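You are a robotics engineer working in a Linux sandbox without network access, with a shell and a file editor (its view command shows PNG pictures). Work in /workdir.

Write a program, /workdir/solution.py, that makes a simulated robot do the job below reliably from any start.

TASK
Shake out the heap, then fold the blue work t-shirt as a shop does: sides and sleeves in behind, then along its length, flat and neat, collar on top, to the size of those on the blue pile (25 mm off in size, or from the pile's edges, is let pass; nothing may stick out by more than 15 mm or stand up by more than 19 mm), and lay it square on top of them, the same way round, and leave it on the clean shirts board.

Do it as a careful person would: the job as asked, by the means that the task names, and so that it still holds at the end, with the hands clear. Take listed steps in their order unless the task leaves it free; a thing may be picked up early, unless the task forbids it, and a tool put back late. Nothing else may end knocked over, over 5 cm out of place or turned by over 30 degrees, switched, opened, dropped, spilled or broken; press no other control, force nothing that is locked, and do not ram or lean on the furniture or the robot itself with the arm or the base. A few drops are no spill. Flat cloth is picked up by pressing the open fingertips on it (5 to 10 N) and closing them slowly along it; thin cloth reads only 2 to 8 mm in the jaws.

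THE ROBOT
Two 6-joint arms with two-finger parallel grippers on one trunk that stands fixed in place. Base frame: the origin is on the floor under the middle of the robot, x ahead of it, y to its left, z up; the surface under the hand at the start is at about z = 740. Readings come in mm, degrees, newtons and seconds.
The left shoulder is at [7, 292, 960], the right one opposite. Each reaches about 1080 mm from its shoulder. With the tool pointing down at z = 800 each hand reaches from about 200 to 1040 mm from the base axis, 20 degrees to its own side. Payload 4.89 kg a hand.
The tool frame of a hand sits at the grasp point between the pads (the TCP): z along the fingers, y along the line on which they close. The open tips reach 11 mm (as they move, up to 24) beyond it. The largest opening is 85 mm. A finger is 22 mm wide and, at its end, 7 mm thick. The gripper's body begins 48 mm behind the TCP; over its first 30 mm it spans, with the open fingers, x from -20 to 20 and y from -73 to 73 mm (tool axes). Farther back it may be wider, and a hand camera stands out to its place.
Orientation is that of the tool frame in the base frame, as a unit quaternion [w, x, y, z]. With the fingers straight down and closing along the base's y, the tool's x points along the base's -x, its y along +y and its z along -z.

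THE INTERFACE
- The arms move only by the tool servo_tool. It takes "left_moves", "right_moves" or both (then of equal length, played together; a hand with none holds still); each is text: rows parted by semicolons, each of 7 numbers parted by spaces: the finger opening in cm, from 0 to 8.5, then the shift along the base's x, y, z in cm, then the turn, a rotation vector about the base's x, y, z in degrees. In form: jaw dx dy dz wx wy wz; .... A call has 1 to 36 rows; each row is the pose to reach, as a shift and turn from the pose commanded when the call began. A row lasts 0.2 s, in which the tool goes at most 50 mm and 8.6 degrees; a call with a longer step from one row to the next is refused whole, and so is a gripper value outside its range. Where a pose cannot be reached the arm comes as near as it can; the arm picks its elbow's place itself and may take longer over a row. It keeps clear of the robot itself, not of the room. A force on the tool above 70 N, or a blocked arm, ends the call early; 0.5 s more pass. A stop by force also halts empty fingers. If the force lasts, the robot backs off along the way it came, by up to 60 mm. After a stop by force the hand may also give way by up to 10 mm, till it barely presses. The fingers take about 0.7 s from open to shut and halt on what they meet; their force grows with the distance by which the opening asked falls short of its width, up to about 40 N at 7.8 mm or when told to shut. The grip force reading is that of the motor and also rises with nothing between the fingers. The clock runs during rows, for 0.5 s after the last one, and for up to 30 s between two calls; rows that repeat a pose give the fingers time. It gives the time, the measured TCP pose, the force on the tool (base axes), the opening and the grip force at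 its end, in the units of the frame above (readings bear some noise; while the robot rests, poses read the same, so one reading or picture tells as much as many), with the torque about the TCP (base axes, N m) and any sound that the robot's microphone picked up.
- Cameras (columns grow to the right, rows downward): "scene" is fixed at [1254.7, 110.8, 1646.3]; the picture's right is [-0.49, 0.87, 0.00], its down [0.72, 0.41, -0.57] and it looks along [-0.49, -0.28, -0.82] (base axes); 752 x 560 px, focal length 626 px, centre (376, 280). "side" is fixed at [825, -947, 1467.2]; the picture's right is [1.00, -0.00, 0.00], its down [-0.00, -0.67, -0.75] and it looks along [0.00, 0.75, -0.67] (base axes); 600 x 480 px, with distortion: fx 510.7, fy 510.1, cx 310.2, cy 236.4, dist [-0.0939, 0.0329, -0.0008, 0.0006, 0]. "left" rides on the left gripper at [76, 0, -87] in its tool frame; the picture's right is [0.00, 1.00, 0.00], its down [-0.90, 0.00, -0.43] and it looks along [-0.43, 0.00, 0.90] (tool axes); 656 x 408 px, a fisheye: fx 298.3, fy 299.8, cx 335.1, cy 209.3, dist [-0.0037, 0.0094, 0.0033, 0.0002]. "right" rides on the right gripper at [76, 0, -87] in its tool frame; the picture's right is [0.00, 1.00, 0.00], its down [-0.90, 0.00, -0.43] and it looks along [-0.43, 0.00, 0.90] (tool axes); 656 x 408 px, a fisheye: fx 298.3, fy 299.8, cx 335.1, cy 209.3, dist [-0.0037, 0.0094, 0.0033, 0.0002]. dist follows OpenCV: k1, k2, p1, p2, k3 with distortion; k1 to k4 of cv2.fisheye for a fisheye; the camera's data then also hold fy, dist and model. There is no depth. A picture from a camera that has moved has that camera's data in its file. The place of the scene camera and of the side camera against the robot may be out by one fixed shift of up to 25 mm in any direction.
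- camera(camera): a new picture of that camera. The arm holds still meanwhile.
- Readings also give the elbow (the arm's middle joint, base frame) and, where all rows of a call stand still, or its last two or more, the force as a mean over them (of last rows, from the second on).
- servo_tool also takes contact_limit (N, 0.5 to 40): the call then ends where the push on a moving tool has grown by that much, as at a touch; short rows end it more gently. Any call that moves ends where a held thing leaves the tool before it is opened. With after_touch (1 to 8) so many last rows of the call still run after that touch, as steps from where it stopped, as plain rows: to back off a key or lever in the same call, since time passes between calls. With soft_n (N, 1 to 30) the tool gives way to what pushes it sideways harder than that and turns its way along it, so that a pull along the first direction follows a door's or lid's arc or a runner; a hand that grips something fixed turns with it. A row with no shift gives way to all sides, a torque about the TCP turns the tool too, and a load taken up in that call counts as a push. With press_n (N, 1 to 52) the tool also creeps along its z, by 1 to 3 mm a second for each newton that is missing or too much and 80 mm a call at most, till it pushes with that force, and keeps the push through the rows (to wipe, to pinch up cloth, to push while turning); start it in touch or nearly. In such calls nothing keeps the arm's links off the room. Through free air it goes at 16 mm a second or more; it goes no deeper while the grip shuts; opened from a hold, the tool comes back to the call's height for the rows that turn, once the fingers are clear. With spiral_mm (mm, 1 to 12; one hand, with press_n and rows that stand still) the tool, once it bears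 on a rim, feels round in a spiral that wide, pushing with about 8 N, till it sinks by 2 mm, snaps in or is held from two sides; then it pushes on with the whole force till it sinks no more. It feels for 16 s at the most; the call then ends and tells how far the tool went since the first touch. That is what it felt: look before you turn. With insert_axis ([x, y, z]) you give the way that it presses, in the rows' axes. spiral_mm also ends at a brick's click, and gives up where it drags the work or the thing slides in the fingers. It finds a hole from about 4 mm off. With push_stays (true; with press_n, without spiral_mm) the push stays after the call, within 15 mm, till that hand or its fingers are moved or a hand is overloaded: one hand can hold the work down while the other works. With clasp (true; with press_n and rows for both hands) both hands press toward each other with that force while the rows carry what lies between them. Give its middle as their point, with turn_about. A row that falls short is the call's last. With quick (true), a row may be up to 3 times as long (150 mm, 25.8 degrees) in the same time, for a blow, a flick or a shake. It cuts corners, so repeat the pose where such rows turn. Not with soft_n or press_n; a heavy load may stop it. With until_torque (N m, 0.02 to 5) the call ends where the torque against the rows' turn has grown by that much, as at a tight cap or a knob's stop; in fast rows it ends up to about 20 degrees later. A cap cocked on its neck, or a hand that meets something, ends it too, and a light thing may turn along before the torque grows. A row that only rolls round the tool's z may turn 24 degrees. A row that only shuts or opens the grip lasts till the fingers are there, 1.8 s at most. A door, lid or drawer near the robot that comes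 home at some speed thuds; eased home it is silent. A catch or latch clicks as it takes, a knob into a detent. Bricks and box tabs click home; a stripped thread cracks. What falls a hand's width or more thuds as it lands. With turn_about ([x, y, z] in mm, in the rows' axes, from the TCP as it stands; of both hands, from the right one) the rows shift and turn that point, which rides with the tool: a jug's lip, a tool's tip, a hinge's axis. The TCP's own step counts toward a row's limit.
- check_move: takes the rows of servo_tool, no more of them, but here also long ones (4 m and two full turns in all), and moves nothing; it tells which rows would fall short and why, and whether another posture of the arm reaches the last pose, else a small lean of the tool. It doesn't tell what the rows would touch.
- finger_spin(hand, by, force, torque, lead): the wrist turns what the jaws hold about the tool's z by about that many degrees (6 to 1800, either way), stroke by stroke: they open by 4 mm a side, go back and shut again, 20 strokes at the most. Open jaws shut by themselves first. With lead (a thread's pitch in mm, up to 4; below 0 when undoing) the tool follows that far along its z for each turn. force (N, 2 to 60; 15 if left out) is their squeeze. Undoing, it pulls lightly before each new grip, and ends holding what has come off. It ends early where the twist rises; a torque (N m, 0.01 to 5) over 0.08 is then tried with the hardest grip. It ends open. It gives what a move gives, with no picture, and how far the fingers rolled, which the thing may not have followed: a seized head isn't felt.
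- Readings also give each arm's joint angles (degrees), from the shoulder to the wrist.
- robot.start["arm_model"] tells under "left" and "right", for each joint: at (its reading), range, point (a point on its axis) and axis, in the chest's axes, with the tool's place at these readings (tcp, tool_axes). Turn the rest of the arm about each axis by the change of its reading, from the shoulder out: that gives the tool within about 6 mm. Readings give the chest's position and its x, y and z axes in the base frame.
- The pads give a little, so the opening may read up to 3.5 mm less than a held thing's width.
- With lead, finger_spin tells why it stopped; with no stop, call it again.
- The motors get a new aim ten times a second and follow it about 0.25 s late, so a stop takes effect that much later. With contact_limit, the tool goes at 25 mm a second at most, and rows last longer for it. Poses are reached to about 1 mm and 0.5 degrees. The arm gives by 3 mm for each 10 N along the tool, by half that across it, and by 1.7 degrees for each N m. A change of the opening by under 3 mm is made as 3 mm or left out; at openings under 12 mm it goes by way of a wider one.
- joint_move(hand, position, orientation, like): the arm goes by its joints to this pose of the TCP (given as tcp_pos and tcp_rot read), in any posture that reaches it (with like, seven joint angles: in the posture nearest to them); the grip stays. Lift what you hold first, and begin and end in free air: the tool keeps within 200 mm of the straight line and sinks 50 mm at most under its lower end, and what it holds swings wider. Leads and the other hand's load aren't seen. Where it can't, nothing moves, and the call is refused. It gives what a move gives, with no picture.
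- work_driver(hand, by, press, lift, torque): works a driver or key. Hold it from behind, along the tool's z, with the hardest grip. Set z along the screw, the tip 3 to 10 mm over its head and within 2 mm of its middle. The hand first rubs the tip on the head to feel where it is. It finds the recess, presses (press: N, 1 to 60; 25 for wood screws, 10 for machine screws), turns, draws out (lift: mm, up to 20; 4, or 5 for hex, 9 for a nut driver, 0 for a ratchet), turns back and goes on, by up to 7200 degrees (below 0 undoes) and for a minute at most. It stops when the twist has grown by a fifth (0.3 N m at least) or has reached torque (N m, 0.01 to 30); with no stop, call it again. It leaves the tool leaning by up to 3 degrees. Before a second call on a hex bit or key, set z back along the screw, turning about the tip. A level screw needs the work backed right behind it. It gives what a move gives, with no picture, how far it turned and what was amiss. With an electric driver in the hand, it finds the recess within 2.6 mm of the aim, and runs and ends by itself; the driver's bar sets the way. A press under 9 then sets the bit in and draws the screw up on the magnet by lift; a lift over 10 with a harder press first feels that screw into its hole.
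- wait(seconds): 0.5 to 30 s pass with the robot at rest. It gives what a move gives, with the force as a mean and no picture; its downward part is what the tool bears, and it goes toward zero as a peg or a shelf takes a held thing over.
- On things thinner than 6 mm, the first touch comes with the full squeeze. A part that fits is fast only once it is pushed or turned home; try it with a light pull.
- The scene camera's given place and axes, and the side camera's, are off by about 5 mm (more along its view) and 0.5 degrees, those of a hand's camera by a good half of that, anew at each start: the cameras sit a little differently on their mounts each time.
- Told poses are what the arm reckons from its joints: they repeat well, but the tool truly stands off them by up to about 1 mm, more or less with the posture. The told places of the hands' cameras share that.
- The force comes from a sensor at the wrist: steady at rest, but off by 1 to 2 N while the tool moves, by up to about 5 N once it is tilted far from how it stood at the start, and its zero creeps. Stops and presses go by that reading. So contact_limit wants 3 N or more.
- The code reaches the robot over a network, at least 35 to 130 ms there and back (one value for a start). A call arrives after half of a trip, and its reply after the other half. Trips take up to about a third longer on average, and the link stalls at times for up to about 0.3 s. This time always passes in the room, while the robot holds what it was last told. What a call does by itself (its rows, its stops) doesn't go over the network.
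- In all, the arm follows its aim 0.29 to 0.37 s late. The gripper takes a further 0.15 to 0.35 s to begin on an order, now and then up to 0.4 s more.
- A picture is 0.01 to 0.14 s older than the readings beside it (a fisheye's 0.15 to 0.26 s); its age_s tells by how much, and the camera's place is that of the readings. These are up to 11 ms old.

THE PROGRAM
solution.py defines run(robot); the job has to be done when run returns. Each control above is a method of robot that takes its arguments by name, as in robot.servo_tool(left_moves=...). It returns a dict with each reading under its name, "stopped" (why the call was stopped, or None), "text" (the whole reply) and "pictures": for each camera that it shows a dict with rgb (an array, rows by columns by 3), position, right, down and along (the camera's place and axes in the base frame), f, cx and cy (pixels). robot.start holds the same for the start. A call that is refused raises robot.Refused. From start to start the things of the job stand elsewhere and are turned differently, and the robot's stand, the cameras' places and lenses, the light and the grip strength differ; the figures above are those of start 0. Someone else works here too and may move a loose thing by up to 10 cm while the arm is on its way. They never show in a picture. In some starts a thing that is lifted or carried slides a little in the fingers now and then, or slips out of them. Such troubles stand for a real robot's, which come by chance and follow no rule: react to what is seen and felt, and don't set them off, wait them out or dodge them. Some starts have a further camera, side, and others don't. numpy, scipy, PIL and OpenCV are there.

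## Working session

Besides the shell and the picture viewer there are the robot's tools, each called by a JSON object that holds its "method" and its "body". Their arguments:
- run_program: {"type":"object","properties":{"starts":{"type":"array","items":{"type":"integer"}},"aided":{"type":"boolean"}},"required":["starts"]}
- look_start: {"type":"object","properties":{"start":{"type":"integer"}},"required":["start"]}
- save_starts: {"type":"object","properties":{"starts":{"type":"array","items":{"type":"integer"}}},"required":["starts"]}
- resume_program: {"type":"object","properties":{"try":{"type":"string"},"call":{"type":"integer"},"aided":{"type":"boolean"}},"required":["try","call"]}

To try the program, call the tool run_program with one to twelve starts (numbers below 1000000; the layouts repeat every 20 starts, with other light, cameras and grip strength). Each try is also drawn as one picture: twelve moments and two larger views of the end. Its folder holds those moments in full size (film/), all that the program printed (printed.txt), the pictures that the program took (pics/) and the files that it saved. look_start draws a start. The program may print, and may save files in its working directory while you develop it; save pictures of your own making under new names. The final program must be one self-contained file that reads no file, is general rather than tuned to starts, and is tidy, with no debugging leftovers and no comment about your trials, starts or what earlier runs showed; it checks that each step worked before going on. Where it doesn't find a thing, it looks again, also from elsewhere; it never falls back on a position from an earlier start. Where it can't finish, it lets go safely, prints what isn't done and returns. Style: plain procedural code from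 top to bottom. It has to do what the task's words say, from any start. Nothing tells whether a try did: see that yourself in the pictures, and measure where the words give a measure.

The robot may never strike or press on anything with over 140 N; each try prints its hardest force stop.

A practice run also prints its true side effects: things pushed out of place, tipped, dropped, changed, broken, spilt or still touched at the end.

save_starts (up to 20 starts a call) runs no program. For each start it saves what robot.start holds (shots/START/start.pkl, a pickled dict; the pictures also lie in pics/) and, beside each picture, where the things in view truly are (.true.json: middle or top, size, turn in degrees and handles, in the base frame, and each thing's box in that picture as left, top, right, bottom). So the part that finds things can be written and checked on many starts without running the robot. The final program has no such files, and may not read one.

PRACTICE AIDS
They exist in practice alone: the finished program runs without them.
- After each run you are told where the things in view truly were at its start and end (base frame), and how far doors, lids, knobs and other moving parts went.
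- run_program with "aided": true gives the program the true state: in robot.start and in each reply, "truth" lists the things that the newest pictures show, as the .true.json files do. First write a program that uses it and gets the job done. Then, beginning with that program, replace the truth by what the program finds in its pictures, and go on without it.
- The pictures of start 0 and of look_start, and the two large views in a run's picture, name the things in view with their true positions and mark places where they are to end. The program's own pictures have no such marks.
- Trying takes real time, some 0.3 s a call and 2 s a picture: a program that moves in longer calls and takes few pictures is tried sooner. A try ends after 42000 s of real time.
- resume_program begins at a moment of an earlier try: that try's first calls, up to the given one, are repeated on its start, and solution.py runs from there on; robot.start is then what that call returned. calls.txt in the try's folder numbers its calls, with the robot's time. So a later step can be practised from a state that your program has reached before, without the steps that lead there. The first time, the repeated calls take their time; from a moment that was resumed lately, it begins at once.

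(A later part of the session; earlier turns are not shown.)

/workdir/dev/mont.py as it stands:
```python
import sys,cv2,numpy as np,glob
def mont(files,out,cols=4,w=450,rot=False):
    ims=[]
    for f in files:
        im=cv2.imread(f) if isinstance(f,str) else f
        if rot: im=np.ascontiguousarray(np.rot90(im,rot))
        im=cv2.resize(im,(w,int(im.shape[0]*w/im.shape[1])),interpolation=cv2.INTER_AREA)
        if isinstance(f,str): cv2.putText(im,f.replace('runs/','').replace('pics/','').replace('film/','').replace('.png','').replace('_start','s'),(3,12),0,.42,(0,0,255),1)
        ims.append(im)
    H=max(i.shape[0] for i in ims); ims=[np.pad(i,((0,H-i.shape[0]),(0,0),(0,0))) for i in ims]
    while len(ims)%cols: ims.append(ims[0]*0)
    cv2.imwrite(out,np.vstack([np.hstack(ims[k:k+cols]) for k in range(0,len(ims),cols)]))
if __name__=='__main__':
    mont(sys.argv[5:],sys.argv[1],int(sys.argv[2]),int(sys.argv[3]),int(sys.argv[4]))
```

View /workdir/v/a.png

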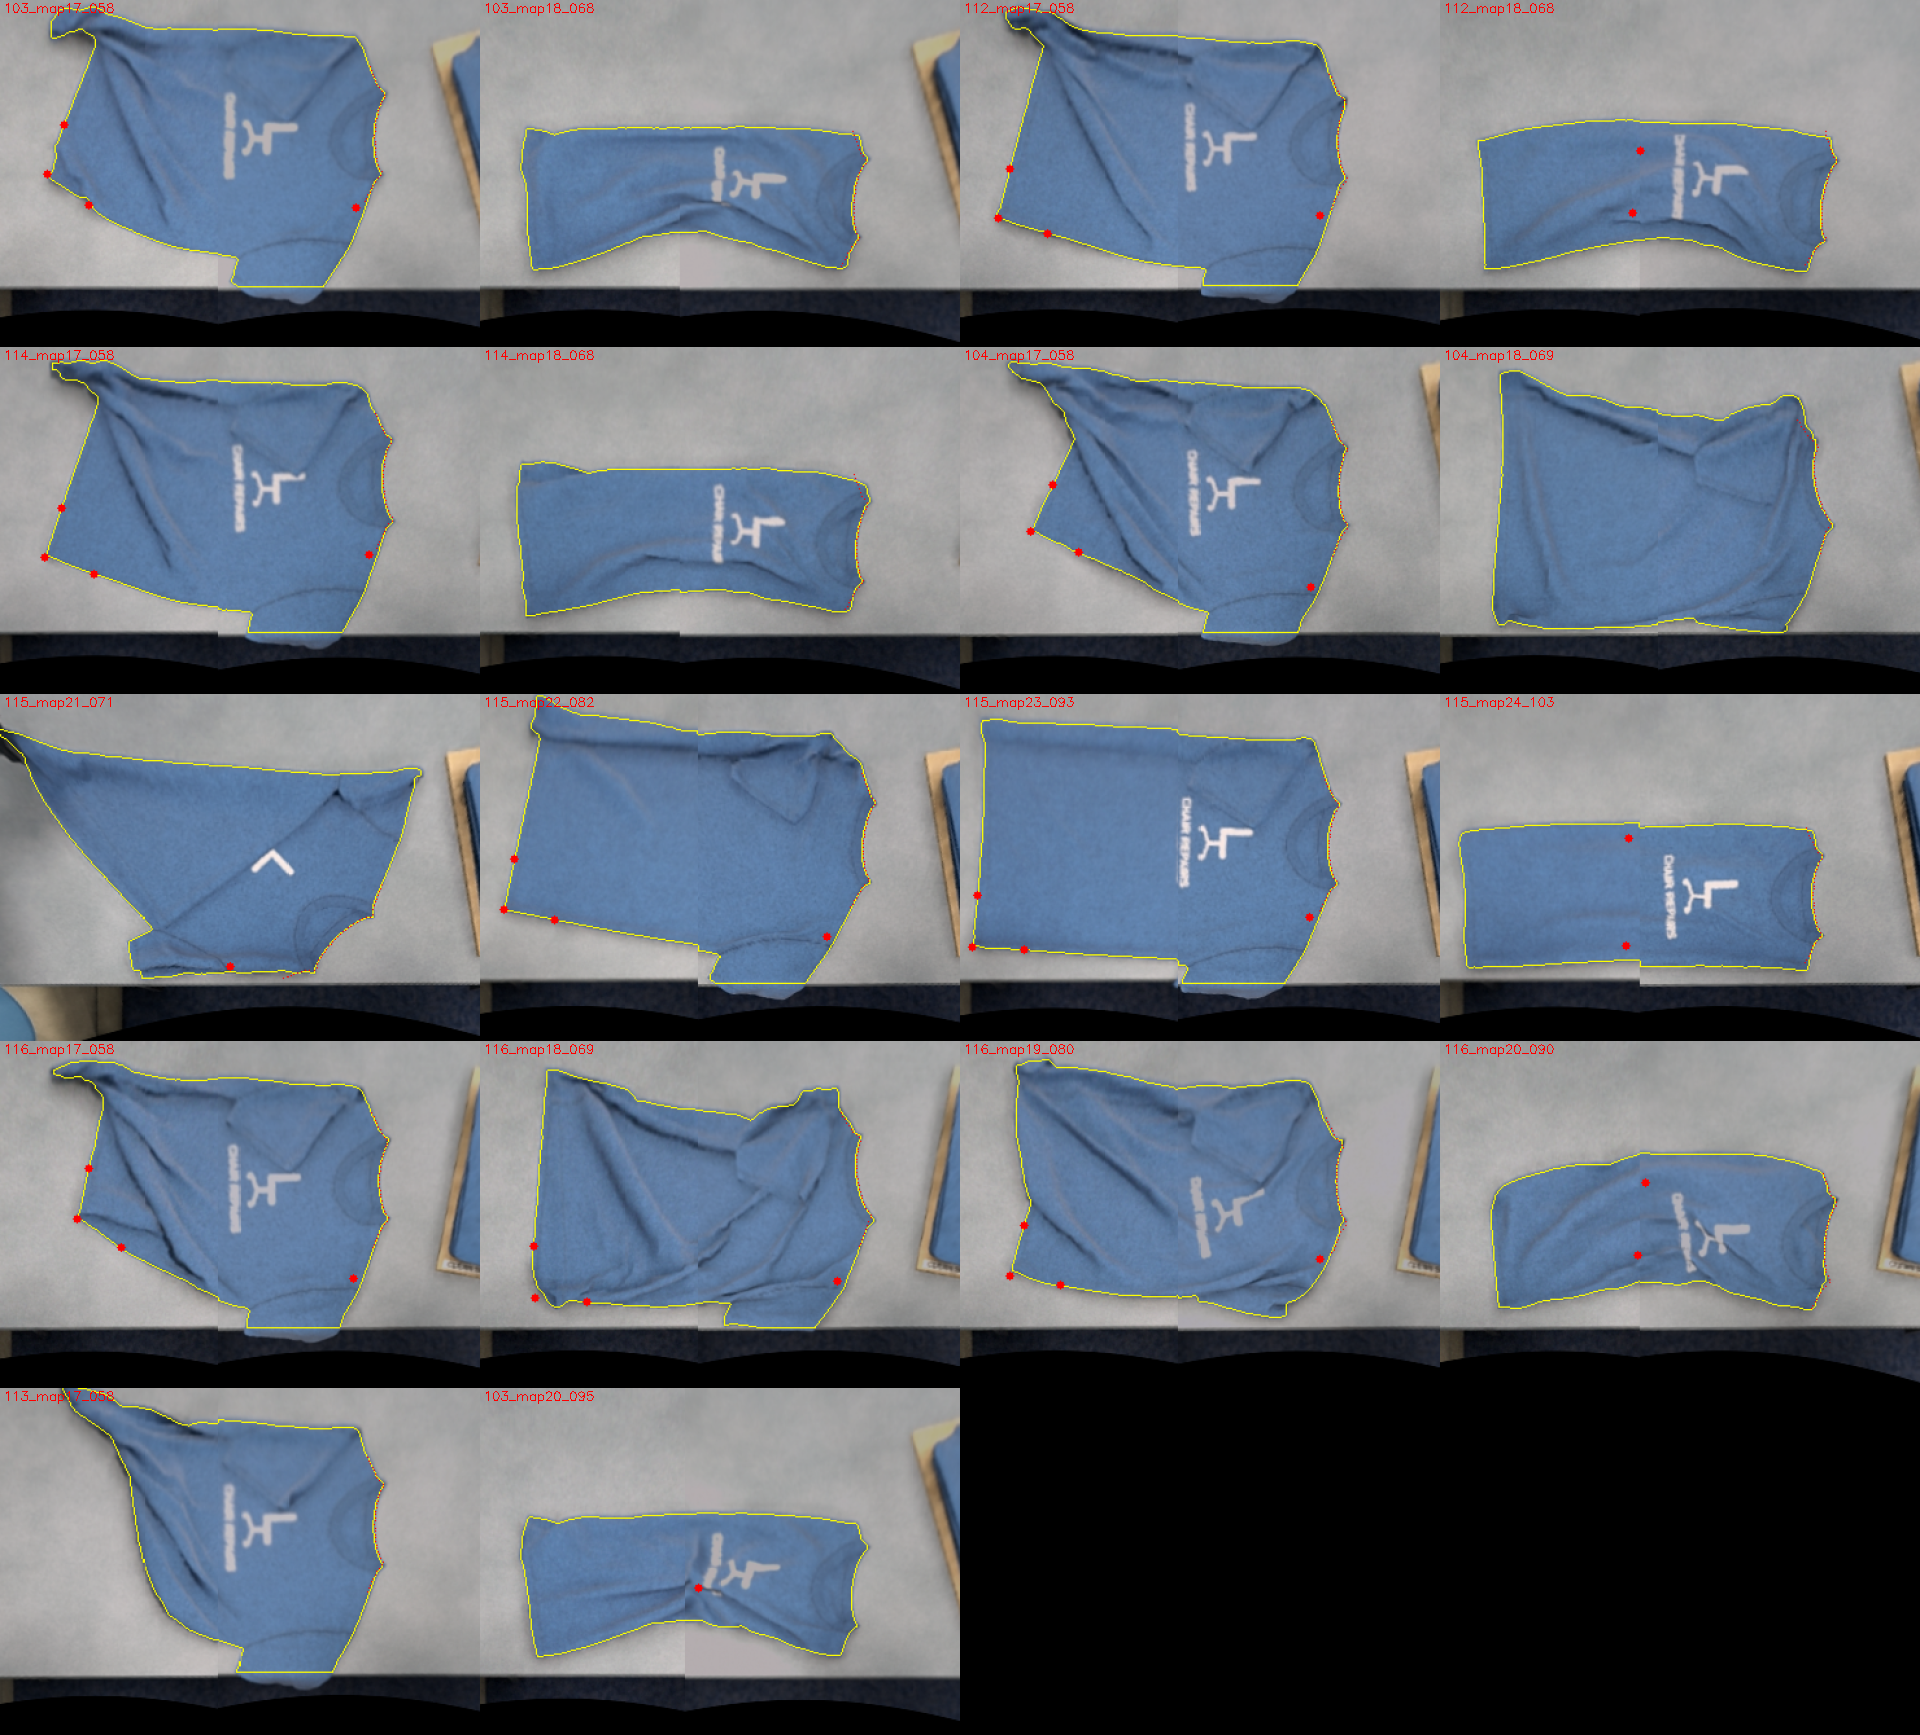

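```bash
cd /workdir; grep -v "^ *[0-9]* photo" runs/011_start115/log.txt | sed 's/{.quick.: True}/Q/' | cut -c1-330 | awk '/collar \[671/{p=1} p' | uniq | head -48; ls runs/011_start115/pics/*.png | tail -n 22 | xargs -n1 basename | tr '\n' ' '; echo; tail -n 22 runs/011_start116/log.txt | cut -c1-250;  ls runs/011_start116/pics/*.png | tail -n 8 | xargs -n1 basename | tr '\n' ' '
```

```text
      collar [671.  24.  43.] error 1.38
 72 [ 5270s t=123.2] shake_out>pinch>move Q l:[990,607,45,-90,8,1] F[0.0,-0.2,-0.1] w2.4 g33 r:[622,238,3,43,0,0] F[-1.1,-1.1,3.7] w36.4 g0
 73 [ 5773s t=132.6] shake_out>pinch>work_jaws {'press_n': 7} l:[990,607,45,-90,8,1] F[0.4,0.1,-0.1] w2.4 g33 r:[623,238,4,43,0,0] F[2.3,-1.4,6.7] w7.1 g4
 74 [ 5937s t=135.9] spread_face_up>lay_from_side>move Q l:[585,560,590,-90,0,0] F[0.2,-0.7,-0.8] w2.4 g33 r:[585,16,586,90,8,7] F[0.1,0.5,-1.2] w3.2 g32
 75 [ 6043s t=138.0] spread_face_up>lay_from_side>shake Q l:[585,560,590,-90,0,0] F[-0.2,-1.1,-0.2] w2.4 g33 r:[584,15,586,90,8,7] F[0.2,-0.3,-1.5] w3.2 g33
         T [[585,600,948],[601,583,1340],[571,53,1193],[620,91,793],[590,-55,1132]] 0.14 1375.0
         T [[584,600,948],[601,583,1340],[571,54,1194],[620,91,793],[588,-55,1132]] 0.14 1375.0
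 78 [ 6341s t=143.6] spread_face_up>lay_from_side>move  l:[1064,560,30,-90,23,3] F[0.1,-0.6,-0.3] w2.4 g33 r:[1015,15,30,90,32,14] F[0.8,-0.2,-1.3] w3.2 g33
 79 [ 6472s t=145.6] spread_face_up>lay_from_side>let_go  l:[1047,558,70,-90,24,3] F[0.3,0.1,-0.5] w40.5 g0 r:[992,4,67,90,32,14] F[0.7,-1.0,-1.6] w40.5 g0
 80 [ 6505s t=148.3] spread_face_up>see_shirt>move Q l:[605,500,441,0,20,0] F[0.0,0.0,-0.1] w85.2 g0 r:[604,30,441,0,20,0] F[0.2,-1.2,-1.2] w85.2 g0
         T [[724,636,742],[1067,586,749],[913,60,748],[574,113,679],[864,-51,742]] 0.79 780.0
      collar [864. -69.  85.] error 1.49
      hem corner [732. 635.] [732. 637.] hem -12 side -101 from collar 718 flaw 13
 83 [ 6541s t=151.0] spread_face_up>pinch>move Q l:[748,612,3,-90,0,0] F[0.0,-0.1,1.2] w36.4 g0 r:[681,14,3,85,0,0] F[-0.9,-0.7,0.4] w36.4 g0
 84 [ 6840s t=157.2] spread_face_up>pinch>work_jaws {'press_n': 7} l:[749,612,3,-90,0,0] F[0.0,1.3,7.8] w3.6 g33 r:[682,14,2,85,0,0] F[0.3,0.1,7.5] w3.2 g31
 85 [ 7043s t=160.9] spread_face_up>lay_from_side>move Q l:[585,621,586,-90,0,0] F[-0.6,-0.3,0.1] w3.6 g33 r:[585,15,585,90,8,7] F[0.1,0.1,-0.2] w2.7 g31
 86 [ 7156s t=163.9] spread_face_up>lay_from_side>shake Q l:[584,621,586,-90,0,0] F[0.4,-0.6,-0.6] w3.6 g33 r:[585,15,586,90,8,7] F[-0.3,-0.2,-1.3] w2.7 g31
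         T [[575,647,1322],[595,629,886],[610,94,783],[563,87,1175],[591,-28,1141]] 0.11 1343.0
         T [[575,647,1322],[595,629,886],[610,93,783],[563,87,1175],[591,-29,1141]] 0.11 1343.0
 89 [ 7428s t=169.4] spread_face_up>lay_from_side>move  l:[1064,620,30,-90,26,5] F[0.6,0.4,-0.6] w3.6 g32 r:[1014,15,29,90,32,15] F[0.8,-0.2,-1.4] w2.7 g30
 90 [ 7513s t=171.8] spread_face_up>lay_from_side>let_go  l:[1045,616,70,-90,27,5] F[0.6,0.1,-0.3] w40.5 g0 r:[991,4,66,90,32,15] F[0.6,-1.1,-1.5] w40.0 g0
 91 [ 7520s t=174.5] spread_face_up>see_shirt>move Q l:[604,500,440,0,20,0] F[0.5,0.3,-0.3] w85.2 g0 r:[604,30,441,0,20,0] F[0.6,0.1,-0.6] w84.8 g0
         T [[1052,641,748],[656,659,744],[581,123,663],[900,100,747],[864,-23,742]] 0.85 764.0
      collar [859. -41.  88.] error 1.7
      hem corner [662. 658.] [660. 659.] hem -6 side -93 from collar 727 flaw 18
      g span 626
 94 [ 7551s t=177.2] fold_sides>pinch>move Q l:[754,632,3,-95,0,0] F[0.5,0.0,1.1] w36.4 g0 r:[718,10,3,88,0,0] F[-0.1,-0.8,0.3] w36.0 g0
 95 [ 7787s t=183.6] fold_sides>pinch>work_jaws {'press_n': 7} l:[755,632,3,-95,0,0] F[0.3,0.9,7.7] w3.2 g33 r:[719,10,3,88,0,0] F[-0.3,-0.1,7.8] w3.2 g33
 96 [ 7902s t=187.5] fold_sides>move Q l:[684,617,526,-90,0,0] F[0.1,-0.7,-0.3] w3.2 g33 r:[684,-8,526,90,9,6] F[0.3,-0.2,-0.5] w3.2 g32
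         T [[705,640,907],[688,628,1181],[667,78,1059],[734,106,786],[689,-30,1133]] 0.12 1279.0
         T [[706,640,907],[688,629,1181],[667,78,1059],[733,106,786],[689,-30,1133]] 0.12 1279.0
 99 [ 8066s t=193.4] fold_sides>move  l:[627,618,16,-90,45,0] F[1.6,-0.4,-0.2] w2.4 g33 r:[627,-8,16,90,45,0] F[1.6,-1.0,-1.1] w3.2 g32
100 [ 8112s t=195.4] fold_sides>let_go  l:[595,618,48,-90,45,0] F[1.0,-0.3,-0.8] w24.5 g0 r:[596,-8,48,90,45,0] F[1.4,-1.2,-1.5] w24.0 g0
101 [ 8118s t=197.7] measure_strip>see_shirt>move Q l:[604,459,440,0,20,0] F[0.2,0.3,0.1] w84.8 g0 r:[605,140,440,0,20,0] F[0.3,-0.3,-0.2] w84.8 g0
         T [[846,635,742],[706,634,743],[818,80,749],[728,113,741],[763,-30,742]] 0.52 766.0
      collar [759. -49.  90.] error 2.35
      strip near [144, 144, 142, 143, 140, 141, 143, 141, 142, 142, 142, 143, 143, 143, 144, 144, 144, 145, 145, 145, 133, 133, 134, 137, 137, 137, 140, 140, 141, 141, 144, 144, 147, 147, 148, 150, 151] far [-131, -133, -133, -135, -135, -135, -134, -136, -136, -136, -135, -133, -132, -132, -132, -129, -128, -128, -128, -127, -1
         T [[846,635,742],[706,634,743],[818,80,749],[728,113,741],[763,-30,742]] 0.52 766.0
106 [ 8135s t=200.7] look_at_pile>over_pile>move Q l:[605,401,440,0,20,0] F[0.3,0.0,-0.1] w84.8 g0 r:[836,-337,400,90,0,0] F[-1.0,-1.0,1.4] w84.8 g0
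         T [[846,635,742],[706,634,743],[818,80,749],[728,113,741],[763,-30,742]] 0.52 766.0
      pile 38.771608580872815 [ 855.2 -351.3] 11.1 371 284
      shift [ 731. -236.] 4 105 {'left': 0.0, 'right': 0.0}
108 [ 8147s t=204.0] bring_board>shift_board>move Q l:[718,-199,60,-79,1,-7] F[0.4,0.0,0.8] w0.0 g24 r:[786,-544,60,101,-1,7] F[-0.3,-0.7,0.5] w0.0 g25
109 [ 8156s t=207.0] bring_board>shift_board {'contact_limit': 8} l:[717,-199,2,-79,1,-7] F[0.0,-0.3,0.3] w0.0 g25 r:[786,-544,2,101,-1,7] F[0.2,-0.3,0.7] w0.0 g26
110 [ 8166s t=209.6] bring_board>shift_board {'press_n': 13, 'clasp': True} l:[721,-214,3,-79,1,-6] F[-4.6,13.5,2.4] w0.0 g23 r:[784,-529,3,101,-1,6] F[3.8,-13.0,0.4] w0.0 g22
111 [ 8183s t=212.5] bring_board>shift_board {'turn_about': [71.32746168756648, 180.20530927096655, 0.0]} l:[614,-84,2,-86,0,-6] F[-2.3,10.6,3.9] w0.0 g23 r:[637,-405,3,94,0,6] F[1.3,-15.0,1.3] w0.0 g23
112 [ 8189s t=214.1] bring_board>shift_board>move  l:[613,-73,152,-86,0,-7] F[-0.4,-0.4,0.2] w0.0 g24 r:[637,-414,152,94,0,7] F[-1.0,-0.4,-0.2] w0.0 g26
113 [ 8196s t=216.9] look_at_pile>over_pile>move Q l:[605,400,440,0,20,0] F[0.5,0.4,0.0] w85.2 g0 r:[711,-226,400,90,0,0] F[-0.4,-1.5,1.3] w84.8 g0
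071_left.png 073_left.png 075_left.png 077_left.png 080_left.png 085_scene.png 090_right.png 096_scene.png 097_side.png 102_left.png 103_right.png 109_scene.png 110_side.png 115_left.png 116_right.png 121_scene.png 122_side.png 127_left.png 128_right.png 129_scene.png 130_side.png 132_right.png 
 94 photo right
         T [[843,552,749],[805,549,748],[850,5,753],[779,105,741],[762,-59,742]] 0.47 789.0
      pile 40.923061514198345 [ 857.2 -331.7] -8.1 368 283
      shift [ 734. -258.] 4 104 {'left': 0.0, 'right': 0.0}
 95 [ 7547s t=185.7] bring_board>shift_board>move {'quick': True} l:[779,-144,61,-98,-1,-7] F[0.3,-0.7,-0.3] w0.0 g28 r:[729,-491,62,82,1,7] F[0.0,0.5,-0.2] w0.0 g28
 96 [ 7557s t=188.9] bring_board>shift_board {'contact_limit': 8} l:[779,-143,3,-98,-1,-7] F[0.4,-0.7,0.4] w0.0 g28 r:[730,-490,2,82,1,7] F[0.5,-0.1,0.4] w0.0 g28
 97 [ 7571s t=191.7] bring_board>shift_board {'press_n': 13, 'clasp': True} l:[778,-156,3,-98,-1,-6] F[1.5,12.9,2.2] w0.0 g25 r:[732,-476,2,82,1,6] F[-1.2,-13.4,0.1] w0.0 g25
 98 [ 7590s t=194.1] bring_board>shift_board {'turn_about': [125.81476217787849, 146.55502514971386, 0.0]} l:[622,-104,3,-86,0,-6] F[2.5,13.1,2.6] w0.0 g25 r:[644,-426,2,94,0,6] F[2.2,-14.6,-0.5] w0.0 g25
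 99 [ 7598s t=195.8] bring_board>shift_board>move  l:[619,-95,152,-86,0,-7] F[0.0,-0.2,-0.4] w0.0 g28 r:[644,-434,152,94,-1,7] F[0.3,-0.3,-0.2] w0.0 g28
100 [ 7605s t=198.6] look_at_pile>over_pile>move {'quick': True} l:[610,400,441,0,20,0] F[0.3,-0.4,-0.3] w84.7 g0 r:[714,-247,400,90,0,0] F[-0.1,0.0,-0.7] w85.1 g0
101 photo right
         T [[843,552,749],[805,549,748],[850,5,753],[779,105,741],[762,-59,742]] 0.47 789.0
      pile 40.923061514198345 [ 737.8 -257. ] 2.4 371 284
102 [ 7641s t=202.1] fold_onto_pile>pinch>move {'quick': True} l:[876,287,5,-6,-8,1] F[-0.2,0.1,2.1] w36.3 g0 r:[736,302,9,-6,35,-3] F[1.1,-1.0,0.2] w36.1 g0
103 [ 7998s t=211.9] fold_onto_pile>pinch>work_jaws {'press_n': 7} l:[876,287,4,-6,-8,1] F[-1.0,-0.1,7.2] w6.8 g4 r:[742,303,7,-6,35,-3] F[-0.2,0.1,9.3] w6.8 g4
104 photo left
         T [[846,549,750],[810,544,749],[854,11,754],[778,106,741],[768,-55,742]] 0.45 783.0
105 photo right
         T [[846,549,750],[810,544,749],[854,11,754],[778,106,741],[768,-55,742]] 0.45 783.0
106 [ 8115s t=215.8] fold_onto_pile>move  l:[841,188,436,19,9,-8] F[-0.1,-0.7,-1.8] w2.9 g34 r:[710,140,434,19,19,6] F[0.6,-0.3,-1.3] w3.3 g35
      time limit
      end 12:16:20 cpu 6.4
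111_left.png 112_right.png 113_scene.png 114_side.png 116_right.png 124_right.png 128_left.png 129_right.png 
```

```bash
cd /workdir/runs/011_start115; python3 ../../dev/mont.py ../../v/b.png 2 820 0 pics/109_scene.png pics/110_side.png pics/121_scene.png pics/122_side.png pics/127_left.png pics/129_scene.png
```

```text
(no output)
```

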